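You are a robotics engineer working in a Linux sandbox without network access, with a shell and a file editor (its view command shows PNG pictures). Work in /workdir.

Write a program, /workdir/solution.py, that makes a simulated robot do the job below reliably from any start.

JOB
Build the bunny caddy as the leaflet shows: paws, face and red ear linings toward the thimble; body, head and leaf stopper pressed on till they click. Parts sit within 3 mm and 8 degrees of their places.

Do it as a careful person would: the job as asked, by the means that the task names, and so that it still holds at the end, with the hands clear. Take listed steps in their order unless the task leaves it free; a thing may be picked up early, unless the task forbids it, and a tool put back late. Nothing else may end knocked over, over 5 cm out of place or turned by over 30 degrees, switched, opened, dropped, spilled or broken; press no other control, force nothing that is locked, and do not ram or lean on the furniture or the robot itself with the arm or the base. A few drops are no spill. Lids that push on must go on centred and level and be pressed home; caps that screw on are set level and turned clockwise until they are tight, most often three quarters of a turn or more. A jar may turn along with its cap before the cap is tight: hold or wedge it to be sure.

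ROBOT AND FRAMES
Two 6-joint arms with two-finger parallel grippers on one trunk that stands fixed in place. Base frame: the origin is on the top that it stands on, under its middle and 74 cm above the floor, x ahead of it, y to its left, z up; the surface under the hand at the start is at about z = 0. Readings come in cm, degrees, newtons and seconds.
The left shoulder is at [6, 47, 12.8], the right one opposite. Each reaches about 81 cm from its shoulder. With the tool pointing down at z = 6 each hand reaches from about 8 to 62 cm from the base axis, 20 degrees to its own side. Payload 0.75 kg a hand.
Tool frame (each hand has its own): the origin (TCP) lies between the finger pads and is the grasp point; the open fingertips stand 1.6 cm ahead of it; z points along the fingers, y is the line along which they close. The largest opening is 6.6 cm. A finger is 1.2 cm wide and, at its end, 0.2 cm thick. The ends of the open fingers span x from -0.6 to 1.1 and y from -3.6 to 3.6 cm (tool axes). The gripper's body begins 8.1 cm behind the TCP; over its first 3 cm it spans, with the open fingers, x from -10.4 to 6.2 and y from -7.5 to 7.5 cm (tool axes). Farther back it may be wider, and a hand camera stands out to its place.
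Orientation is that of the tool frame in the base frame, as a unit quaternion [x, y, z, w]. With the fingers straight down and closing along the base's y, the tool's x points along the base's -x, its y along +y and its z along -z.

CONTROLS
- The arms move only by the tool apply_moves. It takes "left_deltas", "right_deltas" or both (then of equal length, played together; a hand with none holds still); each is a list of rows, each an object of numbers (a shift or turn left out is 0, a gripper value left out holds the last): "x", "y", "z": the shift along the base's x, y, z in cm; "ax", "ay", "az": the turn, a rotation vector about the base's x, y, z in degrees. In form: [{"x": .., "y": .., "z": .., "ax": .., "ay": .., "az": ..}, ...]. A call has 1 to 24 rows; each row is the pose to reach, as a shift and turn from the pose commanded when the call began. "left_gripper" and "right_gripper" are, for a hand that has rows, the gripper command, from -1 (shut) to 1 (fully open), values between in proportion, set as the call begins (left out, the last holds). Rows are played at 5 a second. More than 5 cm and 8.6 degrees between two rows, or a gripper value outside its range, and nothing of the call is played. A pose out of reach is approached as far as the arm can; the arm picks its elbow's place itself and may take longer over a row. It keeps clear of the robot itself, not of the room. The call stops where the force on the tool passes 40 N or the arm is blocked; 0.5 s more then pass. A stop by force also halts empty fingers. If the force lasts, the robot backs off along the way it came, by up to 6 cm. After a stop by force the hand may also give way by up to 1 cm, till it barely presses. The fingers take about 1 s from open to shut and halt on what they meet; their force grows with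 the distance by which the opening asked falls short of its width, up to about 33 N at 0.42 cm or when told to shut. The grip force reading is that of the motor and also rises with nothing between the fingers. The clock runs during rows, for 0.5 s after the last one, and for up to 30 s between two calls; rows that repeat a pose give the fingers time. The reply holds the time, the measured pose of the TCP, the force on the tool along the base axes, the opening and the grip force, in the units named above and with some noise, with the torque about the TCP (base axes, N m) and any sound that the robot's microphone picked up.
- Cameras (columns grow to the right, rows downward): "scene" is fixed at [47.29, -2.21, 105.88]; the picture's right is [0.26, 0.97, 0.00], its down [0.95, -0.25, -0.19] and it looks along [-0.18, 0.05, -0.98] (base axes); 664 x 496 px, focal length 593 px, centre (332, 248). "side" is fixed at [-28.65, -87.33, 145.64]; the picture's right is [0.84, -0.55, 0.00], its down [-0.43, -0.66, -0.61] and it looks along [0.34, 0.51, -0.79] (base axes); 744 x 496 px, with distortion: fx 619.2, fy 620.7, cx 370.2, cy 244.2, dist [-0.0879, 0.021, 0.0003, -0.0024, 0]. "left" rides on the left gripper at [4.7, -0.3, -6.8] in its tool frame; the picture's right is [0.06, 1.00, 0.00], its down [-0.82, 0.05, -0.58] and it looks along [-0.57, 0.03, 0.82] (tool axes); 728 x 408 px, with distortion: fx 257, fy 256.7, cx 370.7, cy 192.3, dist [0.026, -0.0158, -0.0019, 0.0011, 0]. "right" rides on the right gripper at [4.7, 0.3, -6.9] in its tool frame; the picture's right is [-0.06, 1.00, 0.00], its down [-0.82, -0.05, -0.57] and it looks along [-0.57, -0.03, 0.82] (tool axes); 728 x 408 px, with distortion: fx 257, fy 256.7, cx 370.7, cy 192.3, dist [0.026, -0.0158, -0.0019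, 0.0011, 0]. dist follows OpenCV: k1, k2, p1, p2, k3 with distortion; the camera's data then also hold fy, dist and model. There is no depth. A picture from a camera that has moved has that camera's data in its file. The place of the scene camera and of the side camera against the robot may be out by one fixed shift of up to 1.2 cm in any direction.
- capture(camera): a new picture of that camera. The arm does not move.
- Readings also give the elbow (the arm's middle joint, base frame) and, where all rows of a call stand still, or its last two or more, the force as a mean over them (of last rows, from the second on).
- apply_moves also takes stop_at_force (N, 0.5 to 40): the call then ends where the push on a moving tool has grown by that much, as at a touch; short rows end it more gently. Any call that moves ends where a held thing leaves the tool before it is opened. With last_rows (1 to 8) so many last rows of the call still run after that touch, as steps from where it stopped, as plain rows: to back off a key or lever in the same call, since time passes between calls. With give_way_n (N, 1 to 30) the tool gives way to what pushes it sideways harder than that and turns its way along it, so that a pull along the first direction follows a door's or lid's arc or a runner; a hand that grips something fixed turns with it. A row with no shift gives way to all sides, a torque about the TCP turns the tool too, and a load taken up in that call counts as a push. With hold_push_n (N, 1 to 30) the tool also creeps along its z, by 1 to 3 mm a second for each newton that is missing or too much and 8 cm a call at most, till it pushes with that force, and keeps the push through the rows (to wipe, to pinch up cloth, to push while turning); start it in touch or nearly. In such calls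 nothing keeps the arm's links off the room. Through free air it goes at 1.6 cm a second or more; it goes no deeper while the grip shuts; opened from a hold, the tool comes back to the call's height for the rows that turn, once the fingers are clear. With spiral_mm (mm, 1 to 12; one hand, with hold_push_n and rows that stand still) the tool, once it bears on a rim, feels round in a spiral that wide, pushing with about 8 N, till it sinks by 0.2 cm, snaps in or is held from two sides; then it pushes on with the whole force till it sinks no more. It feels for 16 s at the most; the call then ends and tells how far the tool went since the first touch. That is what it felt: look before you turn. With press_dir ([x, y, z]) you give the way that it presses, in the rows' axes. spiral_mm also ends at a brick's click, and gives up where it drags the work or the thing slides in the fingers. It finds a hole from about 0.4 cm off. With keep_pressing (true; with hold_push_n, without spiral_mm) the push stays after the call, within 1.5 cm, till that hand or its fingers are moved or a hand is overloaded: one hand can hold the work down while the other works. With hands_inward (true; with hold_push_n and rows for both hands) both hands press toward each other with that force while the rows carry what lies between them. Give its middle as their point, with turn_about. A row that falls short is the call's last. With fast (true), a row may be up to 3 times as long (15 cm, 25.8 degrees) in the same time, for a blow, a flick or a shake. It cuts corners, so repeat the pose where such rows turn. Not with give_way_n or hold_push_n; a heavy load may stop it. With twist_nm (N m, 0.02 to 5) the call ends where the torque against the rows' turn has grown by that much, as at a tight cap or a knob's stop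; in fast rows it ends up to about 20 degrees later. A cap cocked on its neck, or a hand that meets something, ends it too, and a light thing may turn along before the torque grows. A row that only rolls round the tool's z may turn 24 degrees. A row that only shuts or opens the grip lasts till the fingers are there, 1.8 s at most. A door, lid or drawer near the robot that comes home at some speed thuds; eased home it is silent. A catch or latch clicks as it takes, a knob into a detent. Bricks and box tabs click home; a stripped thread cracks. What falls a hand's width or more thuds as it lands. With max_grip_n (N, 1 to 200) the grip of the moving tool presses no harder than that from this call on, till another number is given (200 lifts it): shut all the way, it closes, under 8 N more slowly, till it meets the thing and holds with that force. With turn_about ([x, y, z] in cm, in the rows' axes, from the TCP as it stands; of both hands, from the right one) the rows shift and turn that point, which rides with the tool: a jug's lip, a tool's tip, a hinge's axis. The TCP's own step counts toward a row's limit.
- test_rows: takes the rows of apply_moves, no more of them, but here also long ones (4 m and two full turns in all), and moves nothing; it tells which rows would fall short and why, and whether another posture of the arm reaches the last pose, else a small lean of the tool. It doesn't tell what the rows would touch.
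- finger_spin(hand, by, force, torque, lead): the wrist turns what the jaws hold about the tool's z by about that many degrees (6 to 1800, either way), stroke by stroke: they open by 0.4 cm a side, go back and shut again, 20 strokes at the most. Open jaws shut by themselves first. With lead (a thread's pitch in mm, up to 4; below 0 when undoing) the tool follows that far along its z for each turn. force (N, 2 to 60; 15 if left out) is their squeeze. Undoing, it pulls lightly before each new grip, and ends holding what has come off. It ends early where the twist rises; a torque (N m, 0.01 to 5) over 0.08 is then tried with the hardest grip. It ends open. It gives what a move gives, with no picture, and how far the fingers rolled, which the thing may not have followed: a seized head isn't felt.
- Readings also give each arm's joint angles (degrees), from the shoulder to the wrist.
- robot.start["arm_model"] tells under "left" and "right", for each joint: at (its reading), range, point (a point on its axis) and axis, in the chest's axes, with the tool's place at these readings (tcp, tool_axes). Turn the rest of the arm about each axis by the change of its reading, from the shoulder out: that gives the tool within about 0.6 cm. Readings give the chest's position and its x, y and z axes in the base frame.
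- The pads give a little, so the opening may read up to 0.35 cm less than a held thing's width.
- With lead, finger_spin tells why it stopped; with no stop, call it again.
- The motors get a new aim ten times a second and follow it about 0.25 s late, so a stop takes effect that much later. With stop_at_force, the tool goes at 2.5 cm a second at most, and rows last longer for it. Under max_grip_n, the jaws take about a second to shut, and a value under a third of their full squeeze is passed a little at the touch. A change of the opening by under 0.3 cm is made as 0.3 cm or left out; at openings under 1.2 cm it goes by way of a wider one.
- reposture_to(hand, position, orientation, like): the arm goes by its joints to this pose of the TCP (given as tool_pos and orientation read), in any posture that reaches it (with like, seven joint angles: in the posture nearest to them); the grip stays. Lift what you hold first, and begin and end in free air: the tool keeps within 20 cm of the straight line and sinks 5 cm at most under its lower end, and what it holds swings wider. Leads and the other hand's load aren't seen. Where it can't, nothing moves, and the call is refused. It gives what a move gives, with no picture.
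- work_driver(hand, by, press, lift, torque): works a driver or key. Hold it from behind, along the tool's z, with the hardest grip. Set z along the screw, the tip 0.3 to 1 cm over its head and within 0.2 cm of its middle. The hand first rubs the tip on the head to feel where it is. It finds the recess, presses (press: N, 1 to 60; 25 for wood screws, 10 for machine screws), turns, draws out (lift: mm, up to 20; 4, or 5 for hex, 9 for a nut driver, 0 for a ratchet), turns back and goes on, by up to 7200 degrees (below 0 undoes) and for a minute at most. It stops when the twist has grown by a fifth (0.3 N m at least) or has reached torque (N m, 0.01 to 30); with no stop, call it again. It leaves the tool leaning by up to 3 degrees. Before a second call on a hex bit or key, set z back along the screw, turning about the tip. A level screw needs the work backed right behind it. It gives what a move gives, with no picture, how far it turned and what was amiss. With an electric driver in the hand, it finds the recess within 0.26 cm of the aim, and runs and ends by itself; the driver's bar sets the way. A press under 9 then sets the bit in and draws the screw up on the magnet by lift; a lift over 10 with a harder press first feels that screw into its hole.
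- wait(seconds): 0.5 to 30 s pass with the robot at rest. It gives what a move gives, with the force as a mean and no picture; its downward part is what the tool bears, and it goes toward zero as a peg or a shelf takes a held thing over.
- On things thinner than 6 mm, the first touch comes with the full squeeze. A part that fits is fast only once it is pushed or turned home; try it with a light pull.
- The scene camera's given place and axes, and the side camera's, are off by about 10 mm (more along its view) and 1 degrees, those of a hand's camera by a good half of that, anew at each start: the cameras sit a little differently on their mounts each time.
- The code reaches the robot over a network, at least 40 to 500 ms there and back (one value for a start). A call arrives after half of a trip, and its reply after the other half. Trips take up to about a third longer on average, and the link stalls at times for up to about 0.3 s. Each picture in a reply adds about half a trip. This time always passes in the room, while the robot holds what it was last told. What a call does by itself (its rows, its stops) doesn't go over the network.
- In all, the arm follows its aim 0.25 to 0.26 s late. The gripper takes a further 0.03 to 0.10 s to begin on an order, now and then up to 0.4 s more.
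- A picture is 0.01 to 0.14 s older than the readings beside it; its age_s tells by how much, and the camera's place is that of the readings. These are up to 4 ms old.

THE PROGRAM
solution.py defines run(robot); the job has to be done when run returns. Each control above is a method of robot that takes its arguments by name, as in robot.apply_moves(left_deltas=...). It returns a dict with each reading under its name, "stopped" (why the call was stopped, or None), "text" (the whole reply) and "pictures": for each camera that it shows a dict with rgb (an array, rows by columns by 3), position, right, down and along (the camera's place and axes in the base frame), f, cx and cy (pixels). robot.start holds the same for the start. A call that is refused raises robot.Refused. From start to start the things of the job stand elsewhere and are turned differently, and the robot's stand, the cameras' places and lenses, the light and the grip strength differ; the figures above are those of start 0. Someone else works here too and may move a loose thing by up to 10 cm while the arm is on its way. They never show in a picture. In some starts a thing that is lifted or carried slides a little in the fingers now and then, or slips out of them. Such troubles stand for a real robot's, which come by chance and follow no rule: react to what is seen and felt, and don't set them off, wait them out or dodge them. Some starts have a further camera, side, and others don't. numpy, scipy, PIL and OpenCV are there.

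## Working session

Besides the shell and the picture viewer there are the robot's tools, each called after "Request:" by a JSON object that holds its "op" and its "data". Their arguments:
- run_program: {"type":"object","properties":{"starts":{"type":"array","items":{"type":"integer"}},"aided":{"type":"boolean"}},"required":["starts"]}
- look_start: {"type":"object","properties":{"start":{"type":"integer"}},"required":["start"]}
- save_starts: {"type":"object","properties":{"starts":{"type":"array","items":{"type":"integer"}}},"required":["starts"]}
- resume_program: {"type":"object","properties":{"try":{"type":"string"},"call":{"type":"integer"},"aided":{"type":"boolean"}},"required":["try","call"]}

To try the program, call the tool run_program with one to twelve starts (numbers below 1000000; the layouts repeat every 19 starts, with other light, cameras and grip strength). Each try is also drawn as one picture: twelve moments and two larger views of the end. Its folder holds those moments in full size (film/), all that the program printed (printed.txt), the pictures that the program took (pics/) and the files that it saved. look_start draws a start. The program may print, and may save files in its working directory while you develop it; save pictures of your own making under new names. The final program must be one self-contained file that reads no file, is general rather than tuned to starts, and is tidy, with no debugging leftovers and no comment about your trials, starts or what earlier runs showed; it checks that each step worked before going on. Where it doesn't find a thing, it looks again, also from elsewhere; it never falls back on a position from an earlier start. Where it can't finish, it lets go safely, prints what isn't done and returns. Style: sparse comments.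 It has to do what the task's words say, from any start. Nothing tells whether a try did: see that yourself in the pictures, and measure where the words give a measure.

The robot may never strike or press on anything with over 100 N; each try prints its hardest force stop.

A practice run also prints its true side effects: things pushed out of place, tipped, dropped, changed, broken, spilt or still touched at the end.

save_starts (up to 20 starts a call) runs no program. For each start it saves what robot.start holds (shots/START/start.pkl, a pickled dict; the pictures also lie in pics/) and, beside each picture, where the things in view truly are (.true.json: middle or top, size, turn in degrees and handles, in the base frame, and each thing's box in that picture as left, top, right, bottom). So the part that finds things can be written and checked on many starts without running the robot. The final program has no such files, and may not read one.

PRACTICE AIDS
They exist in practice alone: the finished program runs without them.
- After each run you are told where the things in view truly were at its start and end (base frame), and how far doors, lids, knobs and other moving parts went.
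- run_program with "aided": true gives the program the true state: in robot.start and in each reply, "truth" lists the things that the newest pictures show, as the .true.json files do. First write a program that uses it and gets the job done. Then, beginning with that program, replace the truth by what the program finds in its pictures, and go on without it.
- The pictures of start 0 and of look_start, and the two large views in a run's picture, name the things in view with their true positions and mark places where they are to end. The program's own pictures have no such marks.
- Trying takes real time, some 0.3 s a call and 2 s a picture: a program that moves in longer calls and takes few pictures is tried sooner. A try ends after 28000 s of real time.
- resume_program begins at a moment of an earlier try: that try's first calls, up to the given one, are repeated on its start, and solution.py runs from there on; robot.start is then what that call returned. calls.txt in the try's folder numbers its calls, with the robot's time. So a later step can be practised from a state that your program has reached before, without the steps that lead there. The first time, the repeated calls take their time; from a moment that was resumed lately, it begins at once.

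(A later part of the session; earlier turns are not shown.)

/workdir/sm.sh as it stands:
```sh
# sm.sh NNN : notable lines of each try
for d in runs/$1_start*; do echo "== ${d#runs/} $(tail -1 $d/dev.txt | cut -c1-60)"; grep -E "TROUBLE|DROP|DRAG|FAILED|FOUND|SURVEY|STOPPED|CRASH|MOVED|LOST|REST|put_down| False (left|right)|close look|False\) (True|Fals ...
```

Request:
{"op": "run_program", "data": {"starts": [67,68,69,70,71,72,73,74,75], "aided": true}}

```text
start 67: the program ran to its end; ended at 1580 s after 781 calls; force stops 0; side effects: none; picture: runs/029_start67/film.png
truly, at the start (base frame, cm): caddy base middle [25.8, -0.4, 3.7], turned -101.0 degrees; bunny collar middle [26.7, 26.3, 1.3], turned -88.0 degrees; wooden ear middle [35.1, 29.5, 4.4], turned -88.0 degrees; wooden ear middle [35.3, 22.5, 4.4], turned -88.0 degrees; pincushion middle [25.4, -19.6, 2.8], turned -4.0 degrees; wooden spool middle [34.6, -44.9, 2.5], turned -21.0 degrees; thimble middle [10.9, -29.0, 1.1], turned -25.0 degrees; carrot needle tube middle [38.0, 2.1, 3.2], turned -51.0 degrees; bunny body middle [31.9, 36.0, 2.7], turned 166.0 degrees; bunny head middle [47.2, 27.3, 2.4], turned -88.0 degrees; leaf stopper middle [41.9, -34.9, 0.8], turned 174.0 degrees; caddy notions parts board middle [28.8, -31.3, 1.2], turned -89.0 degrees; bunny parts board middle [28.2, 25.8, 1.1], turned -88.0 degrees; leaflet middle [55.5, -0.2, 13.3], turned -91.0 degrees; doll quilt middle [29.1, -58.2, 1.9], its own corners [[26.7, -62.5, 0.1], [20.2, -57.1, 0.1], [42.2, -58.3, 0.1], [37.4, -69.7, 0.1]], 26% lying open
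truly, at the end (base frame, cm): caddy base middle [20.2, 0.1, 3.7], turned -101.0 degrees; bunny collar middle [22.0, -0.3, 9.0], turned -123.0 degrees; wooden ear middle [22.4, 1.8, 16.2], turned -100.0 degrees; wooden ear middle [21.6, -2.1, 16.2], turned -101.0 degrees; pincushion middle [20.5, 7.4, 3.6], turned 173.0 degrees; wooden spool middle [21.0, -7.6, 4.4], turned -159.0 degrees; thimble middle [15.9, -0.3, 3.4], turned 74.0 degrees; carrot needle tube middle [15.4, -6.2, 3.9], turned 17.0 degrees; bunny body middle [22.5, -0.3, 6.5], turned -103.0 degrees; bunny head middle [22.0, -0.2, 11.9], turned -101.0 degrees; leaf stopper middle [15.4, -6.3, 7.9], turned 22.0 degrees; caddy notions parts board middle [28.8, -31.3, 1.2], turned -89.0 degrees; bunny parts board middle [27.8, 25.9, 1.1], turned -89.0 degrees; doll quilt middle [29.1, -58.2, 1.9], its own corners [[26.7, -62.5, 0.1], [20.2, -57.1, 0.1], [42.2, -58.3, 0.1], [37.4, -69.7, 0.1]], 26% lying open
done 10 calls 781 pics 151

start 68: the program ran to its end; ended at 1443 s after 821 calls; force stops 0; side effects: none; picture: runs/029_start68/film.png
truly, at the start (base frame, cm): caddy base middle [30.3, 4.7, 3.7], turned -107.0 degrees; bunny collar middle [29.8, 34.8, 1.3], turned -88.0 degrees; wooden ear middle [38.2, 38.0, 4.4], turned -88.0 degrees; wooden ear middle [38.4, 31.0, 4.4], turned -88.0 degrees; pincushion middle [12.4, -19.4, 2.0], turned 165.0 degrees; wooden spool middle [42.3, -33.2, 2.1], turned 168.0 degrees; thimble middle [26.2, -37.7, 1.1], turned -160.0 degrees; carrot needle tube middle [45.2, -19.9, 3.2], turned 69.0 degrees; bunny body middle [46.7, 37.3, 2.0], turned 9.0 degrees; bunny head middle [14.9, 14.2, 2.4], turned 147.0 degrees; leaf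 stopper middle [35.0, -11.1, 1.6], turned 101.0 degrees; caddy notions parts board middle [28.6, -21.5, 1.2], turned -90.0 degrees; leaflet middle [57.3, 8.1, 13.3], turned -92.0 degrees; bunny parts board middle [31.3, 34.3, 1.1], turned -88.0 degrees; doll quilt middle [29.1, -48.2, 1.9], its own corners [[26.7, -52.5, 0.1], [20.2, -47.1, 0.1], [42.2, -48.3, 0.1], [37.4, -59.7, 0.1]], 26% lying open
truly, at the end (base frame, cm): caddy base middle [30.2, 3.9, 3.7], turned -108.0 degrees; bunny collar middle [31.8, 3.4, 9.0], turned -21.0 degrees; wooden ear middle [31.4, 1.4, 16.1], turned -105.0 degrees; wooden ear middle [32.4, 5.2, 16.1], turned -104.0 degrees; pincushion middle [31.3, 11.1, 3.6], turned -114.0 degrees; wooden spool middle [30.0, -3.8, 4.4], turned 34.0 degrees; thimble middle [25.9, 4.0, 3.4], turned 122.0 degrees; carrot needle tube middle [24.5, -1.9, 3.9], turned -178.0 degrees; bunny body middle [32.4, 3.2, 6.5], turned -104.0 degrees; bunny head middle [31.9, 3.3, 11.8], turned -105.0 degrees; leaf stopper middle [24.5, -1.9, 7.9], turned -138.0 degrees; doll quilt middle [29.1, -48.2, 1.9], its own corners [[26.7, -52.5, 0.1], [20.2, -47.1, 0.1], [42.2, -48.3, 0.1], [37.4, -59.7, 0.1]], 26% lying open; bunny parts board middle [31.1, 34.3, 1.1], turned -88.0 degrees; caddy notions parts board middle [28.6, -21.5, 1.2], turned -90.0 degrees
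done 10 calls 821 pics 136

start 69: the program ran to its end; ended at 1868 s after 892 calls; force stops 0; side effects: none; picture: runs/029_start69/film.png
truly, at the start (base frame, cm): caddy base middle [32.6, -8.0, 3.7], turned -90.0 degrees; bunny collar middle [30.7, 18.2, 1.3], turned -98.0 degrees; wooden ear middle [39.6, 20.0, 4.4], turned -98.0 degrees; wooden ear middle [38.5, 13.0, 4.4], turned -98.0 degrees; pincushion middle [19.3, -15.0, 2.0], turned 21.0 degrees; wooden spool middle [32.1, -22.9, 2.1], turned -96.0 degrees; thimble middle [42.1, -23.1, 1.1], turned 45.0 degrees; carrot needle tube middle [41.0, -49.8, 4.0], turned 147.0 degrees; bunny body middle [19.6, 3.8, 2.1], turned -137.0 degrees; bunny head middle [37.7, 35.0, 2.4], turned -161.0 degrees; leaf stopper middle [49.2, -8.4, 0.8], turned 6.0 degrees; bunny parts board middle [32.1, 17.5, 1.1], turned -98.0 degrees; caddy notions parts board middle [34.6, -39.8, 1.2], turned -90.0 degrees; leaflet middle [61.6, -11.9, 13.3], turned -89.0 degrees
truly, at the end (base frame, cm): caddy base middle [32.4, -8.2, 3.7], turned -91.0 degrees; bunny collar middle [34.2, -8.2, 9.0], turned -141.0 degrees; wooden ear middle [34.2, -6.2, 16.2], turned -89.0 degrees; wooden ear middle [34.2, -10.1, 16.2], turned -89.0 degrees; pincushion middle [31.3, -1.0, 3.6], turned 0.0 degrees; wooden spool middle [34.6, -15.5, 4.4], turned -112.0 degrees; thimble middle [28.3, -9.2, 3.4], turned -168.0 degrees; carrot needle tube middle [28.8, -15.3, 3.9], turned 17.0 degrees; bunny body middle [34.7, -8.2, 6.5], turned -89.0 degrees; bunny head middle [34.2, -8.2, 11.9], turned -89.0 degrees; leaf stopper middle [28.8, -15.3, 7.9], turned -171.0 degrees; caddy notions parts board middle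 [34.6, -39.8, 1.2], turned -90.0 degrees; bunny parts board middle [31.9, 17.4, 1.1], turned -99.0 degrees; doll quilt middle [34.1, -63.2, 1.9], its own corners [[31.7, -67.5, 0.1], [25.2, -62.1, 0.1], [47.2, -63.3, 0.1], [42.4, -74.7, 0.1]], 26% lying open
done 10 calls 892 pics 170

start 70: the program ran to its end; ended at 1402 s after 822 calls; force stops 0; side effects: none; picture: runs/029_start70/film.png
truly, at the start (base frame, cm): caddy base middle [36.1, 8.8, 3.7], turned -98.0 degrees; bunny collar middle [31.1, 39.0, 1.3], turned -108.0 degrees; wooden ear middle [40.1, 39.2, 4.4], turned -108.0 degrees; wooden ear middle [37.9, 32.5, 4.4], turned -108.0 degrees; pincushion middle [35.2, -11.9, 2.8], turned 100.0 degrees; wooden spool middle [35.5, -38.3, 2.1], turned 172.0 degrees; thimble middle [18.7, -14.6, 1.1], turned 12.0 degrees; carrot needle tube middle [25.8, -24.3, 4.0], turned -148.0 degrees; bunny body middle [21.3, 37.2, 2.8], turned 55.0 degrees; bunny head middle [22.0, 9.9, 2.4], turned 107.0 degrees; leaf stopper middle [49.2, -25.8, 0.8], turned -100.0 degrees; bunny parts board middle [32.3, 38.0, 1.1], turned -108.0 degrees; caddy notions parts board middle [35.7, -18.7, 1.2], turned -89.0 degrees; leaflet middle [61.0, 7.9, 13.3], turned -95.0 degrees
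truly, at the end (base frame, cm): caddy base middle [35.8, 8.2, 3.7], turned -99.0 degrees; bunny collar middle [37.6, 8.0, 9.0], turned -18.0 degrees; wooden ear middle [37.2, 6.0, 16.1], turned -100.0 degrees; wooden ear middle [37.9, 9.9, 16.1], turned -99.0 degrees; pincushion middle [35.7, 15.5, 3.6], turned -9.0 degrees; wooden spool middle [36.8, 0.6, 4.4], turned -28.0 degrees; thimble middle [31.4, 7.6, 3.4], turned 31.0 degrees; carrot needle tube middle [31.1, 1.7, 3.9], turned -95.0 degrees; bunny body middle [38.1, 7.8, 6.5], turned -100.0 degrees; bunny head middle [37.6, 7.9, 11.8], turned -100.0 degrees; leaf stopper middle [31.1, 1.7, 7.9], turned -179.0 degrees; bunny parts board middle [32.2, 38.1, 1.1], turned -109.0 degrees; doll quilt middle [34.1, -48.2, 1.9], its own corners [[31.7, -52.5, 0.1], [25.2, -47.1, 0.1], [47.3, -48.2, 0.1], [42.5, -59.7, 0.1]], 26% lying open; caddy notions parts board middle [35.7, -18.7, 1.2], turned -89.0 degrees
done 10 calls 822 pics 134

start 71: the program ran to its end; ended at 2022 s after 933 calls; force stops 1, the hardest at 40 N; side effects: none; picture: runs/029_start71/film.png
truly, at the start (base frame, cm): caddy base middle [27.6, -3.0, 3.7], turned -90.0 degrees; bunny collar middle [27.0, 26.5, 1.3], turned -92.0 degrees; wooden ear middle [35.6, 29.1, 4.4], turned -92.0 degrees; wooden ear middle [35.3, 22.1, 4.4], turned -92.0 degrees; pincushion middle [40.1, -9.6, 2.0], turned -40.0 degrees; wooden spool middle [42.5, -26.9, 2.1], turned -133.0 degrees; thimble middle [22.1, -43.8, 1.9], turned -117.0 degrees; carrot needle tube middle [19.7, -36.7, 4.0], turned -130.0 degrees; bunny body middle [12.5, 3.4, 2.0], turned -99.0 degrees; bunny head middle [46.1, 29.7, 2.4], turned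 33.0 degrees; leaf stopper middle [13.9, -34.7, 0.8], turned -12.0 degrees; leaflet middle [56.9, -5.5, 13.3], turned -89.0 degrees; bunny parts board middle [28.5, 25.9, 1.1], turned -92.0 degrees; caddy notions parts board middle [28.3, -33.2, 1.2], turned -91.0 degrees; doll quilt middle [29.1, -58.2, 1.9], its own corners [[26.7, -62.5, 0.1], [20.2, -57.1, 0.1], [42.2, -58.3, 0.1], [37.4, -69.7, 0.1]], 26% lying open
truly, at the end (base frame, cm): caddy base middle [27.6, -2.9, 3.7], turned -91.0 degrees; bunny collar middle [29.4, -3.0, 9.0], turned 55.0 degrees; wooden ear middle [29.5, -1.0, 16.2], turned -91.0 degrees; wooden ear middle [29.4, -5.0, 16.2], turned -92.0 degrees; pincushion middle [26.5, 4.4, 3.6], turned 45.0 degrees; wooden spool middle [29.7, -10.3, 4.4], turned 58.0 degrees; thimble middle [23.3, -4.1, 3.4], turned -3.0 degrees; carrot needle tube middle [23.9, -10.1, 3.9], turned 12.0 degrees; bunny body middle [29.9, -3.0, 6.5], turned -91.0 degrees; bunny head middle [29.4, -3.0, 11.9], turned -91.0 degrees; leaf stopper middle [23.9, -10.1, 7.9], turned 149.0 degrees; caddy notions parts board middle [28.3, -33.1, 1.2], turned -91.0 degrees; bunny parts board middle [28.5, 26.0, 1.1], turned -92.0 degrees; doll quilt middle [29.1, -58.2, 1.9], its own corners [[26.7, -62.5, 0.1], [20.2, -57.1, 0.1], [42.2, -58.3, 0.1], [37.4, -69.7, 0.1]], 26% lying open
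done 10 calls 933 pics 152

start 72: the program ran to its end; ended at 1563 s after 839 calls; force stops 0; side effects: none; picture: runs/029_start72/film.png
truly, at the start (base frame, cm): caddy base middle [33.8, 6.9, 3.7], turned -90.0 degrees; bunny collar middle [33.1, 35.9, 1.3], turned -90.0 degrees; wooden ear middle [41.6, 39.0, 4.4], turned -90.0 degrees; wooden ear middle [41.7, 32.0, 4.4], turned -90.0 degrees; pincushion middle [29.5, -19.2, 2.8], turned 140.0 degrees; wooden spool middle [18.4, -15.1, 2.9], turned 20.0 degrees; thimble middle [31.5, -10.6, 0.9], turned -180.0 degrees; carrot needle tube middle [48.0, -12.0, 3.2], turned 23.0 degrees; bunny body middle [44.0, 21.9, 2.4], turned 0.0 degrees; bunny head middle [44.5, 45.0, 3.2], turned 171.0 degrees; leaf stopper middle [29.0, -36.4, 1.6], turned -136.0 degrees; caddy notions parts board middle [29.3, -24.7, 1.2], turned -90.0 degrees; bunny parts board middle [34.6, 35.4, 1.1], turned -90.0 degrees; leaflet middle [63.0, 7.5, 13.3], turned -90.0 degrees; doll quilt middle [34.1, -48.2, 1.9], its own corners [[31.7, -52.5, 0.1], [25.2, -47.1, 0.1], [47.3, -48.2, 0.1], [42.5, -59.7, 0.1]], 26% lying open
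truly, at the end (base frame, cm): caddy base middle [33.6, 7.0, 3.7], turned -90.0 degrees; bunny collar middle [35.3, 7.0, 9.0], turned -154.0 degrees; wooden ear middle [35.6, 9.0, 16.2], turned -90.0 degrees; wooden ear middle [35.5, 5.0, 16.2], turned -91.0 degrees; pincushion middle [32.6, 14.2, 3.6], turned -119.0 degrees; wooden spool middle [35.8, -0.3, 4.4], turned -5.0 degrees; thimble middle [29.4, 5.9, 3.4], turned 147.0 degrees; carrot needle tube middle [29.9, -0.1, 3.9], turned 69.0 degrees; bunny body middle [35.9, 7.0, 6.5], turned -90.0 degrees; bunny head middle [35.4, 7.0, 11.9], turned -91.0 degrees; leaf stopper middle [29.9, -0.1, 7.9], turned -91.0 degrees; bunny parts board middle [34.4, 35.4, 1.1], turned -89.0 degrees; doll quilt middle [34.1, -48.2, 1.9], its own corners [[31.7, -52.5, 0.1], [25.2, -47.1, 0.1], [47.3, -48.2, 0.1], [42.5, -59.7, 0.1]], 26% lying open; caddy notions parts board middle [29.3, -24.7, 1.2], turned -90.0 degrees
done 10 calls 839 pics 145

start 73: the program ran to its end; ended at 1495 s after 881 calls; force stops 0; side effects: none; picture: runs/029_start73/film.png
truly, at the start (base frame, cm): caddy base middle [28.9, -8.3, 3.7], turned -84.0 degrees; bunny collar middle [30.3, 21.5, 1.3], turned -85.0 degrees; wooden ear middle [38.6, 25.2, 4.4], turned -85.0 degrees; wooden ear middle [39.1, 18.2, 4.4], turned -85.0 degrees; pincushion middle [42.3, -49.9, 2.6], turned 40.0 degrees; wooden spool middle [42.6, -15.7, 2.1], turned 57.0 degrees; thimble middle [48.9, -44.5, 1.1], turned 141.0 degrees; carrot needle tube middle [25.4, -39.6, 4.0], turned -75.0 degrees; bunny body middle [46.8, 12.2, 2.0], turned 16.0 degrees; bunny head middle [15.8, 33.2, 2.4], turned -70.0 degrees; leaf stopper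 middle [16.4, -35.4, 0.8], turned 169.0 degrees; bunny parts board middle [31.9, 21.1, 1.1], turned -85.0 degrees; leaflet middle [61.6, -5.9, 13.3], turned -90.0 degrees; caddy notions parts board middle [29.6, -38.7, 1.2], turned -87.0 degrees; doll quilt middle [34.1, -63.2, 1.9], its own corners [[31.7, -67.5, 0.1], [25.2, -62.1, 0.1], [47.3, -63.2, 0.1], [42.5, -74.7, 0.1]], 26% lying open
truly, at the end (base frame, cm): caddy base middle [28.9, -8.8, 3.7], turned -85.0 degrees; bunny collar middle [30.7, -8.7, 9.0], turned 111.0 degrees; wooden ear middle [30.9, -10.6, 16.1], turned -84.0 degrees; wooden ear middle [30.5, -6.7, 16.1], turned -83.0 degrees; pincushion middle [27.1, -1.8, 3.6], turned 76.0 degrees; wooden spool middle [31.7, -15.9, 4.4], turned 133.0 degrees; thimble middle [24.8, -10.4, 3.4], turned -5.0 degrees; carrot needle tube middle [25.9, -16.3, 3.9], turned 142.0 degrees; bunny body middle [31.2, -8.6, 6.5], turned -86.0 degrees; bunny head middle [30.7, -8.7, 11.8], turned -84.0 degrees; leaf stopper middle [25.9, -16.3, 7.9], turned 94.0 degrees; caddy notions parts board middle [29.6, -38.7, 1.2], turned -87.0 degrees; bunny parts board middle [31.9, 21.0, 1.1], turned -86.0 degrees; doll quilt middle [34.1, -63.2, 1.9], its own corners [[31.7, -67.5, 0.1], [25.2, -62.1, 0.1], [47.3, -63.2, 0.1], [42.5, -74.7, 0.1]], 26% lying open
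done 10 calls 881 pics 149

start 74: the program ran to its end; ended at 1180 s after 582 calls; force stops 0; side effects: none; picture: runs/029_start74/film.png
truly, at the start (base frame, cm): caddy base middle [34.8, 3.7, 3.7], turned -93.0 degrees; bunny collar middle [30.5, 33.2, 1.3], turned -86.0 degrees; wooden ear middle [38.8, 36.8, 4.4], turned -86.0 degrees; wooden ear middle [39.3, 29.8, 4.4], turned -86.0 degrees; pincushion middle [21.7, -18.4, 2.6], turned 13.0 degrees; wooden spool middle [49.3, -22.4, 2.1], turned -76.0 degrees; thimble middle [23.4, -40.9, 1.1], turned -60.0 degrees; carrot needle tube middle [22.3, -3.7, 3.2], turned 99.0 degrees; bunny body middle [19.0, 14.2, 2.0], turned -84.0 degrees; bunny head middle [42.3, 15.7, 2.2], turned -16.0 degrees; leaf stopper middle [43.4, -17.7, 1.6], turned 31.0 degrees; caddy notions parts board middle [33.6, -26.5, 1.2], turned -90.0 degrees; bunny parts board middle [32.0, 32.8, 1.1], turned -86.0 degrees; leaflet middle [59.1, 4.9, 13.3], turned -92.0 degrees; doll quilt middle [34.1, -53.2, 1.9], its own corners [[31.7, -57.5, 0.1], [25.2, -52.1, 0.1], [47.2, -53.3, 0.1], [42.4, -64.7, 0.1]], 26% lying open
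truly, at the end (base frame, cm): caddy base middle [34.8, 3.7, 3.7], turned -93.0 degrees; bunny collar middle [36.6, 3.6, 9.0], turned 138.0 degrees; wooden ear middle [38.8, 36.8, 4.4], turned -86.0 degrees; wooden ear middle [39.3, 29.8, 4.4], turned -86.0 degrees; pincushion middle [21.7, -18.4, 2.6], turned 13.0 degrees; wooden spool middle [49.3, -22.4, 2.1], turned -76.0 degrees; thimble middle [23.4, -40.9, 1.1], turned -60.0 degrees; carrot needle tube middle [22.3, -3.7, 3.2], turned 99.0 degrees; bunny body middle [37.1, 3.6, 6.5], turned -93.0 degrees; bunny head middle [21.1, 3.8, 2.2], turned 33.0 degrees; leaf stopper middle [43.4, -17.7, 1.6], turned 31.0 degrees; bunny parts board middle [32.0, 32.8, 1.1], turned -86.0 degrees; doll quilt middle [34.1, -53.2, 1.9], its own corners [[31.7, -57.5, 0.1], [25.2, -52.1, 0.1], [47.2, -53.3, 0.1], [42.4, -64.7, 0.1]], 26% lying open; caddy notions parts board middle [33.6, -26.5, 1.2], turned -90.0 degrees
Stopped: gave up on the head: no grip was found for the head
done 2 calls 582 pics 114

start 75: the program ran to its end; ended at 1930 s after 932 calls; force stops 0; side effects: none; picture: runs/029_start75/film.png
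truly, at the start (base frame, cm): caddy base middle [31.3, 0.6, 3.7], turned -94.0 degrees; bunny collar middle [33.7, 30.1, 1.3], turned -74.0 degrees; wooden ear middle [41.1, 35.3, 4.4], turned -74.0 degrees; wooden ear middle [43.0, 28.6, 4.4], turned -74.0 degrees; pincushion middle [17.9, -29.6, 2.5], turned -10.0 degrees; wooden spool middle [46.5, -22.2, 2.1], turned -84.0 degrees; thimble middle [38.8, -19.3, 1.9], turned -89.0 degrees; carrot needle tube middle [16.8, -5.0, 3.2], turned -85.0 degrees; bunny body middle [28.6, 24.4, 2.8], turned -57.0 degrees; bunny head middle [24.8, 37.4, 3.2], turned 36.0 degrees; leaf stopper middle [16.1, -15.8, 0.8], turned 92.0 degrees; bunny parts board middle [35.3, 30.1, 1.1], turned -74.0 degrees; caddy notions parts board middle [30.1, -29.4, 1.2], turned -88.0 degrees; leaflet middle [61.6, -0.9, 13.3], turned -89.0 degrees
truly, at the end (base frame, cm): caddy base middle [30.9, 0.6, 3.7], turned -94.0 degrees; bunny collar middle [32.7, 0.5, 9.0], turned 170.0 degrees; wooden ear middle [32.5, -1.5, 16.1], turned -98.0 degrees; wooden ear middle [33.0, 2.4, 16.2], turned -97.0 degrees; pincushion middle [30.3, 7.8, 3.6], turned -177.0 degrees; wooden spool middle [32.6, -7.0, 4.4], turned -121.0 degrees; thimble middle [26.6, -0.4, 3.4], turned 37.0 degrees; carrot needle tube middle [26.9, -6.4, 3.9], turned 63.0 degrees; bunny body middle [33.2, 0.4, 6.5], turned -97.0 degrees; bunny head middle [32.7, 0.5, 11.8], turned -98.0 degrees; leaf stopper middle [26.9, -6.4, 7.9], turned 49.0 degrees; caddy notions parts board middle [30.1, -29.4, 1.2], turned -88.0 degrees; doll quilt middle [34.1, -53.2, 1.9], its own corners [[31.7, -57.5, 0.1], [25.2, -52.1, 0.1], [47.3, -53.2, 0.1], [42.5, -64.7, 0.1]], 26%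 lying open; bunny parts board middle [36.2, 26.9, 1.1], turned -81.0 degrees
done 10 calls 932 pics 165
```

```bash
cd /workdir && ./sm.sh 029 150 30
```

```text
== 029_start67  781 p151   servo glide [0.  0.1 0.5] clear 2.0 planned 2.0
  51 p18  calibration FAILED [ 87.1 127.4  67.9  80.9  12.8 182.2   1.1   0.6   1.5   0.9   0.9   1.3   1.2  11.1  31.5  16.7 168.7 140.1]
 146 p50  pick body True left REST score -3.2 tilts 41 60 h 1.3 cost 0.54 w 5.38 gap 5.25
 162 p51  put_down body [23.  18.5  5. ]
 235 p62    regard 1 False 0.29 n 118 d [0. 0. 0. 0. 0. 0.]
 643 p128   regard 1 False 0.28 n 117 d [0. 0. 0. 0. 0. 0.]
 704 p138   regard 1 False 0.29 n 55 d [0. 0. 0. 0. 0. 0.]
== 029_start68  821 p136   servo glide [0.6 0.4 0.5] clear 2.0 planned 2.0
  81 p30    close look thimble [ 25.7 -37.8   1.4] 2
 100 p33  pick body True left REST score -3.3 tilts 49 52 h 1.3 cost 1.00 w 5.38 gap 5.18
 119 p34  put_down body [ 24.5 -15.6   5. ]
 495 p89  pick thimble True right REST score -2.3 tilts 37 47 h 1.0 cost 0.54 w 1.67 gap 1.73
 510 p90  put_down thimble [ 24.4 -14.4   1.7]
== 029_start69  892 p170   servo glide [0.2 0.3 1. ] clear 2.0 planned 2.0
 162 p60  pick body True right REST score -5.7 tilts 62 52 h 1.9 cost 0.82 w 5.44 gap 5.3
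 181 p61  put_down body [ 28.6 -33.9   5. ]
 260 p73  pick collar True left REST score -2.7 tilts 0 0 h 0.5 cost 0.54 w 4.54 gap 4.48
 277 p74  put_down collar [17.  -0.   0.4]
 817 p157   regard 1 False 0.21 n 58 d [0. 0. 0. 0. 0. 0.]
== 029_start70  822 p134   servo glide [ 0.4  0.5 -0. ] clear 2.0 planned 2
  95 p32  pick body True left REST score -0.5 tilts 11 11 h 2.6 cost 0.16 w 5.4 gap 5.1
 114 p33  put_down body [20.9 21.4  2.1]
 729 p121   regard 1 False 0.27 n 62 d [0. 0. 0. 0. 0. 0.]
== 029_start71  933 p152   servo glide [0.1 0.4 0.1] clear 2.0 planned 2.0
  80 p30    close look left ear [35.4 29.4  4.3] 2
 333 p63    FAILED play stopped in row 3 (right hand): the force on the tool passed its limit at 40 N (t [  64.   27.   64.   -6.   87. -145.]
 436 p78    regard 1 False 0.18 n 73 d [0. 0. 0. 0. 0. 0.]
 505 p88  INSERT FAILED thimble
 520 p89  put_down thimble [ 22.2 -43.5   1.5]
 666 p113 confirm TROUBLE the pincushion is not where it was
 689 p119   close look pincushion [40.6  0.5  2. ] 2
 689 p119 FOUND pincushion [40.7  0.3  2.1] tilt 0 ([40.5, 0.1, 2.0], -36.0, 0)
 814 p137 pick leaf stopper True right REST score -1.4 tilts 16 13 h 2.6 cost 0.54 w 1.62 gap 1.6
 829 p138 put_down leaf stopper [ 25.3 -23.6   1.6]
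== 029_start72  839 p145   servo glide [0.3 0.3 1.4] clear 2.0 planned 2.0
  80 p30    close look thimble [ 31.6 -10.7   0.9] 2
  97 p33  pick body True left REST score -3.3 tilts 40 52 h 2.6 cost 0.96 w 5.4 gap 5.14
 115 p34  put_down body [18.1 -0.1  4.2]
 129 p36    FAILED play stopped in row 7 (left hand): the held thing left the tool; the commanded pose i [-65.  26.  71.   4.  90. -53.]
 129 p36  glide TROUBLE the left arm was stopped: stopped in row 7 (left hand): the held thing left the tool; the commanded pose is now the measured o
 129 p36  insert TROUBLE the left arm was stopped: stopped in row 7 (left hand): the held thing left the tool; the commanded pose is now the measured 
 129 p36  advance TROUBLE the left arm was stopped: stopped in row 7 (left hand): the held thing left the tool; the commanded pose is now the measured
 150 p42    close look body [23.3 -5.7  2.2] 2
 150 p42  FOUND body [23.2 -5.8  2.1] tilt 101 ([23.2, -5.7, 2.0], -151.0, 101)
 166 p44  pick body True right REST score -5.7 tilts 56 45 h 1.3 cost 1.83 w 5.38 gap 5.21
 183 p45  put_down body [18.9 12.4  4.3]
 204 p48    regard 1 False 0.10 n 163 d [0. 0. 0. 0. 0. 0.]
== 029_start73  881 p149   servo glide [-0.   0.  -0.1] clear 2.0 planned 2
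  86 p30    close look left ear [39.3 18.2  4.3] 2
 100 p33  confirm TROUBLE the body is not where it was
 120 p39    close look body [53.4 19.8  2. ] 2
 120 p39  FOUND body [53.4 19.9  2. ] tilt 101 ([53.3, 19.9, 2.0], 27.0, 101)
 133 p41  pick body True left REST score -3.7 tilts 58 45 h 1.9 cost 0.87 w 5.44 gap 5.3
 149 p42  put_down body [43.6 -0.3  4.2]
 303 p62  pick head True left REST score -0.5 tilts 12 12 h 2.2 cost 0.16 w 5.2 gap 4.97
 320 p63  put_down head [27.1 12.4  3. ]
 800 p136   regard 1 False 0.19 n 72 d [0. 0. 0. 0. 0. 0.]
== 029_start74  579 p114   servo glide [ 0.4 -0.6  1.1] clear 2.0 planned 2
  93 p31  pick body True left REST score -6.4 tilts 56 45 h 1.3 cost 1.83 w 5.38 gap 5.24
 113 p32  put_down body [18.5  6.   4.2]
 265 p56  advance TROUBLE no grip was found for the head
 288 p62    close look head [41.3 16.1  2.4] 2
 288 p62  FOUND head [41.3 16.1  2.4] tilt 130 ([42.3, 15.7, 2.2], -16.0, 131)
 305 p64  pick head True left REST score -3.0 tilts 32 48 h 2.2 cost 0.16 w 5.2 gap 4.83
 324 p65  put_down head [18.5  6.4  2.6]
 330 p67  pick head False left seat score -1.4 tilts 26 36 h 2.2 cost 0.16 w 5.2 gap 6.6
 368 p73    front False extra calls 0 TROUBLE
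 368 p73  INSERT FAILED head
 388 p74  put_down head [18.6  6.4  2.6]
 397 p76  pick head False left seat score -1.1 tilts 33 24 h 2.2 cost 0.16 w 5.2 gap 6.6
 397 p76  advance TROUBLE no grip was found for the head
 417 p82    close look head [18.9  5.7  2.3] 2
 417 p82  FOUND head [18.9  5.7  2.4] tilt 151 ([19.7, 5.5, 2.2], 3.0, 152)
 426 p84  pick head False right REST score -2.7 tilts 40 62 h 2.2 cost 0.16 w 5.2 gap 5.88
 440 p84  DRAGGED head
 461 p90    close look head [17.5  6.8  2.3] 2
 461 p90  FOUND head [17.6  6.8  2.4] tilt 131 ([18.5, 6.4, 2.2], 3.0, 131)
 469 p92  pick head False left REST score -1.5 tilts 23 56 h 2.2 cost 0.16 w 5.2 gap 6.6
 476 p94  pick head False left REST score -2.3 tilts 29 50 h 2.2 cost 0.16 w 5.2 gap 6.6
 483 p96  pick head False left REST score -4.3 tilts 50 56 h 2.2 cost 0.16 w 5.2 gap 6.6
 490 p98  pick head False left REST score -1.6 tilts 33 56 h 2.2 cost 0.16 w 5.2 gap 6.6
 496 p100 pick head False left REST score -1.2 tilts 27 56 h 2.2 cost 0.16 w 5.2 gap 6.6
 504 p102 pick head False right REST score -3.0 tilts 42 56 h 2.2 cost 0.16 w 5.2 gap 6.56
 511 p104 pick head False right REST score -1.7 tilts 44 46 h 2.2 cost 0.16 w 5.2 gap 6.56
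 523 p104 DRAGGED head
 544 p110   close look head [18.7  5.7  2.4] 2
 544 p110 FOUND head [18.7  5.7  2.4] tilt 151 ([19.7, 5.4, 2.2], 5.0, 152)
 550 p112 pick head False left REST score -1.8 tilts 31 62 h 2.2 cost 0.16 w 5.2 gap 6.6
== 029_start75  932 p165   servo glide [0.1 0.2 0.8] clear 2.0 planned 2.0
  84 p31    close look collar [33.8 29.9  1.3] 2
  91 p33    close look thimble [ 38.4 -19.7   1.9] 2
  97 p35    close look left ear [-6.3  2.6  1.5] 2
 101 p36  SURVEY wrong left ear [-7.4  3.8  1. ] tilt 83 ([43.0, 28.6, 4.4], -74.0, 0)
 119 p38  pick body True left REST score -4.7 tilts 57 45 h 1.3 cost 0.99 w 5.38 gap 5.29
 136 p39  put_down body [15.5  4.9  4.2]
 435 p81  advance TROUBLE no grip was found for the left ear
 465 p90    close look left ear [-6.3 -1.6  1.6] 2
 474 p92    close look left ear [ 18.  -17.6   1.4] 2
 509 p105   close look left ear [43.5 24.4  4.3] 2
 509 p105 FOUND left ear [43.5 24.4  4.4] tilt 0 ([43.5, 24.8, 4.4], -80.0, 0)
```

```bash
cd /workdir && grep -v " servo" runs/029_start74/dev.txt | cut -c1-230 | sed -n '18,90p'
```

```text
 183 p42    measure 2 [0.84 0.87] n [142 170] d [-0.06 -0.02  0.1  -0.06 -0.13  0.2 ] 
 183 p42  inspect body (array([0.03, 0.1 , 0.14, 0.32]), True) True ([37.1, 3.6, 6.5], -93.0, 0)
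 183 p42  [body] t 458 cpu 49
 190 p44    confirm 2 0.52 [ 0.02  0.05 -0.04 -0.01 -0.01  0.  ] at [29.6 33.4  1.2] tilt 0 ([30.5, 33.2, 1.3], -86.0, 0)
 196 p44  pick collar True left seat score -2.0 tilts 7 8 h 0.5 cost 0.54 w 4.54 gap 4.42
 200 p45    regard 1 True 0.59 n 120 d [-0.04  0.02  0.    1.68 -0.79  0.22]
 212 p48    measure 3 [0.54 0.85 0.84] n [252 652 415] d [ 0.01  0.   -0.1  -3.53  2.86 -0.42] 
 224 p48    sink mouth 2.1 -> 1.78 rot [-2.6 -1.6 -0.1] h/side/Fz 290/16/4 270/15/3 220/20/3 220/15/1 222/14/-2 225/2/-0 220/18/2 203/14/3 190/17/7 184/20/10 182/20/11 178/20/11 []
 237 p51    measure 3 [0.62 0.84 0.85] n [311 579 315] d [-0.07 -0.01 -0.1   0.33 -8.97  0.32] 
 247 p54    measure 3 [0.6  0.77 0.84] n [304 587 384] d [-0.02 -0.02  0.01 -0.16 -1.3  -0.01] 
 260 p54    sink mouth 2.1 -> 0.03 rot [-1.4 -0.7  0.6] h/side/Fz 252/18/3 241/6/3 239/6/3 213/2/3 204/4/3 168/5/3 124/7/3 71/7/2 32/10/3 6/8/3 4/9/6 3/8/8 3/8/9 []
 265 p56    measure 2 [0.63 0.73 0.72] n [205 349 150] d [-0.09  0.03  0.02 -2.87 -1.1   0.  ] 
 265 p56  inspect collar (array([0.07, 0.05, 3.02, 0.  ]), True) False ([36.6, 3.6, 9.0], 138.0, 0)
 265 p56  [collar] t 595 cpu 52
 265 p56  advance TROUBLE no grip was found for the head
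 288 p62    close look head [41.3 16.1  2.4] 2
 288 p62  FOUND head [41.3 16.1  2.4] tilt 130 ([42.3, 15.7, 2.2], -16.0, 131)
 295 p64    confirm 2 0.88 [ 0.01 -0.03  0.02  0.37  0.53 -0.32] at [41.3 16.1  2.4] tilt 130 ([42.3, 15.7, 2.2], -16.0, 131)
 305 p64  pick head True left REST score -3.0 tilts 32 48 h 2.2 cost 0.16 w 5.2 gap 4.83
 308 p65    regard 1 True 0.65 n 102 d [ 0.    0.07  0.01 -2.47  0.75  1.85]
 321 p65    sink mouth 0.2 -> 0.04 rot [ 0.2  0.8 -0.1] h/side/Fz 125/8/3 86/17/3 68/13/3 65/6/2 60/21/4 45/10/2 22/16/3 18/13/3 3/7/4 3/10/6 4/22/10 []
 324 p65  put_down head [18.5  6.4  2.6]
 330 p67    confirm 2 0.66 [  -3.85   -3.82    0.4  -105.6    80.29  -67.15] at [17.3  5.5  2.4] tilt 76 ([18.2, 5.1, 2.4], -37.0, 94)
 330 p67  pick head False left seat score -1.4 tilts 26 36 h 2.2 cost 0.16 w 5.2 gap 6.6
 338 p69    confirm 4 0.48 [-0.05 -0.02  0.06 -0.92  2.1  -0.78] at [17.3  5.5  2.4] tilt 78 ([18.2, 5.1, 2.4], -37.0, 94)
 351 p69  pick head True right seat score -3.5 tilts 4 72 h 2.2 cost 0.16 w 5.2 gap 4.96
 355 p70    regard 1 True 0.58 n 118 d [ -0.1   -0.11  -0.39   4.89 -10.18   2.17]
 368 p73    measure 3 [0.45 0.76 0.72] n [372 427 324] d [-0.03 -0.04 -0.11  1.59 -2.    0.64] 
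 368 p73    front False extra calls 0 TROUBLE
 368 p73  INSERT FAILED head
 372 p74    regard 1 True 0.36 n 139 d [ 0.03  0.04 -0.01  2.05 -0.5  -0.88]
 385 p74    sink mouth 0.2 -> -0.02 rot [ 0.7 -5.4 -5.3] h/side/Fz 184/12/-4 132/24/-4 79/35/-4 70/11/-4 51/9/-5 51/6/-5 42/12/-5 20/4/-5 7/10/-4 -1/10/-4 -2/7/-2 []
 388 p74  put_down head [18.6  6.4  2.6]
 397 p76    confirm 2 0.55 [  1.39   1.54   3.17 -70.2  113.61 -53.1 ] at [18.8  5.6  2.5] tilt 161 ([19.7, 5.5, 2.2], 3.0, 152)
 397 p76  pick head False left seat score -1.1 tilts 33 24 h 2.2 cost 0.16 w 5.2 gap 6.6
 397 p76  advance TROUBLE no grip was found for the head
 417 p82    close look head [18.9  5.7  2.3] 2
 417 p82  FOUND head [18.9  5.7  2.4] tilt 151 ([19.7, 5.5, 2.2], 3.0, 152)
 426 p84    confirm 4 0.67 [-0.32 -0.28  0.2  21.81 30.13 92.64] at [18.8  5.8  2.4] tilt 161 ([19.7, 5.5, 2.2], 3.0, 152)
 426 p84  pick head False right REST score -2.7 tilts 40 62 h 2.2 cost 0.16 w 5.2 gap 5.88
 438 p84    sink mouth 0.15 -> 0.09 rot [-2.1 -0.8  0.1] h/side/Fz 80/4/4 65/4/4 32/7/5 6/7/5 6/13/14 9/21/16 []
 440 p84  DRAGGED head
 440 p84  advance TROUBLE no grip was found for the head
 461 p90    close look head [17.5  6.8  2.3] 2
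 461 p90  FOUND head [17.6  6.8  2.4] tilt 131 ([18.5, 6.4, 2.2], 3.0, 131)
 469 p92    confirm 6 0.64 [  2.08  -1.72  -0.1    2.76   5.99 -99.59] at [17.6  6.6  2.4] tilt 129 ([18.5, 6.4, 2.2], 3.0, 131)
 469 p92  pick head False left REST score -1.5 tilts 23 56 h 2.2 cost 0.16 w 5.2 gap 6.6
 476 p94    confirm 6 0.53 [ -2.1    1.71   0.02  29.28  33.16 130.08] at [17.5  6.8  2.3] tilt 130 ([18.5, 6.4, 2.2], 3.0, 131)
 476 p94  pick head False left REST score -2.3 tilts 29 50 h 2.2 cost 0.16 w 5.2 gap 6.6
 483 p96    confirm 6 0.55 [ -0.01  -0.     0.01   4.2  -17.96 -15.21] at [17.6  6.8  2.3] tilt 130 ([18.5, 6.4, 2.2], 3.0, 131)
 483 p96  pick head False left REST score -4.3 tilts 50 56 h 2.2 cost 0.16 w 5.2 gap 6.6
 490 p98    confirm 6 0.85 [-0.01 -0.    0.01  2.09 -8.27 -7.2 ] at [17.6  6.8  2.3] tilt 130 ([18.5, 6.4, 2.2], 3.0, 131)
 490 p98  pick head False left REST score -1.6 tilts 33 56 h 2.2 cost 0.16 w 5.2 gap 6.6
 496 p100   confirm 6 0.81 [ 0.01 -0.01  0.04 -3.43 16.8  14.63] at [17.6  6.8  2.4] tilt 131 ([18.5, 6.4, 2.2], 3.0, 131)
 496 p100 pick head False left REST score -1.2 tilts 27 56 h 2.2 cost 0.16 w 5.2 gap 6.6
 504 p102   confirm 6 0.83 [-0.01 -0.   -0.01  0.7  -7.08 -5.61] at [17.6  6.8  2.4] tilt 130 ([18.5, 6.4, 2.2], 3.0, 131)
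 504 p102 pick head False right REST score -3.0 tilts 42 56 h 2.2 cost 0.16 w 5.2 gap 6.56
 511 p104   confirm 6 0.50 [ 0.04 -0.03 -0.   -2.15 11.89  9.11] at [17.6  6.7  2.4] tilt 130 ([18.5, 6.4, 2.2], 3.0, 131)
 511 p104 pick head False right REST score -1.7 tilts 44 46 h 2.2 cost 0.16 w 5.2 gap 6.56
 521 p104   sink mouth 0.15 -> -0.12 rot [-1.8 -0.8 -0.2] h/side/Fz 64/3/4 47/6/4 27/3/5 -8/4/4 -12/1/14 -12/4/17 []
 523 p104 DRAGGED head
 523 p104 advance TROUBLE no grip was found for the head
 544 p110   close look head [18.7  5.7  2.4] 2
 544 p110 FOUND head [18.7  5.7  2.4] tilt 151 ([19.7, 5.4, 2.2], 5.0, 152)
 550 p112   confirm 6 0.78 [   1.14   -2.34   -2.2  -100.42   54.23 -110.44] at [18.8  5.8  2.3] tilt 83 ([19.7, 5.4, 2.2], 5.0, 152)
 550 p112 pick head False left REST score -1.8 tilts 31 62 h 2.2 cost 0.16 w 5.2 gap 6.6
 557 p114   confirm 6 0.51 [ -1.32   2.22   2.35  32.69 -80.81  97.92] at [18.8  5.8  2.4] tilt 157 ([19.7, 5.4, 2.2], 5.0, 152)
 557 p114 pick head False left seat score -2.5 tilts 61 24 h 2.2 cost 0.16 w 5.2 gap 6.6
 572 p114   sink mouth 0.15 -> 0.03 rot [-2.1 -1.  -0.1] h/side/Fz 60/11/4 56/11/3 54/12/2 53/11/2 50/14/3 46/6/2 40/3/3 21/11/5 -0/6/8 3/25/14 3/26/16 []
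 574 p114 DRAGGED head
 574 p114 advance TROUBLE no grip was found for the head
 576 p114 mount TROUBLE gave up on the head: no grip was found for the head
 576 p114 STOPPED gave up on the head: no grip was found for the head
```

```bash
cd /workdir && cat t43.py t41.py t44.py moved.py; python3 moved.py 029_start75 | head -30
```

```text
from off import *
ims=[]
for run,name,ks in eval(sys.argv[1]):
    job,d=offline(run); L=d['log']
    for k in ks:
        v=view_of(job.rig,L[k]); p=[t for t in job.rig.things if t.name==name][0]
        set_things(job,L[k]['things'])
        so=[(t.shape,t.placed(v.tools)) for t in job.rig.things if t.pose is not None]
        ims.append(crop(v,so,at(p.placed(v.tools),p.shape.middle),8,380))
mosaic(ims,4,'view/a.png')
# offline confirm of a part before each of its picks, with accumulation
from off import *
import re
name=sys.argv[1]
for run in sys.argv[2:]:
    run=run.replace('runs/',''); job,d=offline(run); part=[p for p in job.parts if p.name==name][0]; acc=[]; prev=None; out=[]
    for line in open(f'runs/{run}/dev.txt'):
        m=re.match(rf' *\d+ p(\d+) +pick {name} (\w+)',line)
        if not m: continue
        p=int(m[1]); views=acc[-4:]+[view_of(job.rig,l) for l in d['log'][p-2:p]]; set_things(job,d['log'][p-1]['things'])
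        if acc: part.pose=prev
        tr=[t for t in d['log'][p-1]['truth'] or [] if t['name']==TN[name]]
        try: job.confirm(part,views)
        except Trouble as e: out.append('LOST'); acc=[]; continue
        acc=views if m[2]=='False' else []; prev=part.pose
        out.append(f"{angle(part.pose[:3,2],UP):.0f}/{azimuth(part.pose[:3,0]):.0f}"+(f"~{tr[0]['tilt']}/{tr[0]['yaw']:.0f}" if tr else ''))
    print(run,' '.join(out),flush=True)
# why no grip at a picture
from off import *
for run,name,k in eval(sys.argv[1]):
    job,d=offline(run); set_things(job,d['log'][k]['things']); sc=job.scout; rig=job.rig
    st=pickle.load(open(f'runs/{run}/ck.pkl','rb'))['ck']['survey']
    rig.unknown=sc.heaps=[(Shape(Heap(*h)),np.eye(4)) for h in st.get('heaps',[])]
    p=[p for p in job.parts if p.name==name][0]; recognise(p,[view_of(rig,l) for l in d['log'][k-1:k+1]],sc.others(p))
    g=Grips(rig,p); T=job.grounded(p); print(run,k,'afloat',round(job.afloat(p),2),at(T,p.shape.middle),T[2,:3],'heaps',[(h[0].low,h[0].high) for h in sc.heaps],sc.leaflet.pose is not None)
    for arm in rig.arms: arm.q=arm.home
    for arm in rig.arms:
        tools=T@g.poses; tilt=angle(tools[...,:3,2],-UP)
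        valid=g.fits&(tilt<min(100,56+6*T[2,3]))&(np.abs(tools[...,2,1])<0.65)&(g.width[:,None]>1)
        tl=tools[valid]; q=arm.joints(tl); gap=g.width[np.nonzero(valid)[0]]+TIGHT; room=arm.chain.room(q)
        cl=rig.clearance(arm,q,gap,(p,),alone=True); print(' ',arm.name,valid.sum(),(room>2).sum(),'rate',g.rate(arm,T)[0].max().round(1),'seat',g.rate(arm,p.goal,True)[0].max().round(1))
        for i in np.argsort(-cl)[:2]:
            c,r,own=arm.spheres(q[i],gap[i])
            w={t.name:gaps([(t.shape,t.pose)],c,r).min() for t in rig.things if t is not p and t.pose is not None}; w['table']=(c[:,2]-r).min()
            print('     ',cl[i].round(2),tl[i,:3,2].round(2),'depth',(inv(tl[i])@T@[0,0,4.6,1])[2].round(2),'room',room[i].round(),[(n,round(w[n],2)) for n in sorted(w,key=w.get)[:2]])
    p.backwards=True; t0=time.time(); m=plan(g,T,sc.spots(p)); print('  plan',m and (m.arm.name,m.score,m.seating),round(time.time()-t0))
# moved.py run [upto] : changes in the truth over the pictures
import pickle,sys,numpy as np
d=pickle.load(open(f'runs/{sys.argv[1]}/log.pkl','rb')); last={}; upto=int(sys.argv[2]) if len(sys.argv)>2 else 9999
for k,l in enumerate(d['log']):
    if l['n']>upto: break
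    for t in l['truth'] or []:
        c=np.array(t.get('centre',t.get('top')),float); name=t['name']
        if 'ear' in name: continue
        if name in last:
            c0,y0,n0=last[name]
            if np.linalg.norm(c-c0)>0.35 and (c[2]<5 and c0[2]<5): print(f'calls {n0}-{l["n"]} p{k} {name}',c0,'->',c,y0,t.get('yaw'))
        last[name]=(c,t.get('yaw'),l['n'])
calls 167-186 p45 caddy base [31.3  0.6  3.7] -> [31.1  0.9  3.7] -94.0 -93.0
calls 393-405 p75 bunny parts board [35.5 30.1  1.1] -> [36.  27.1  1.1] -74.0 -80.0
```

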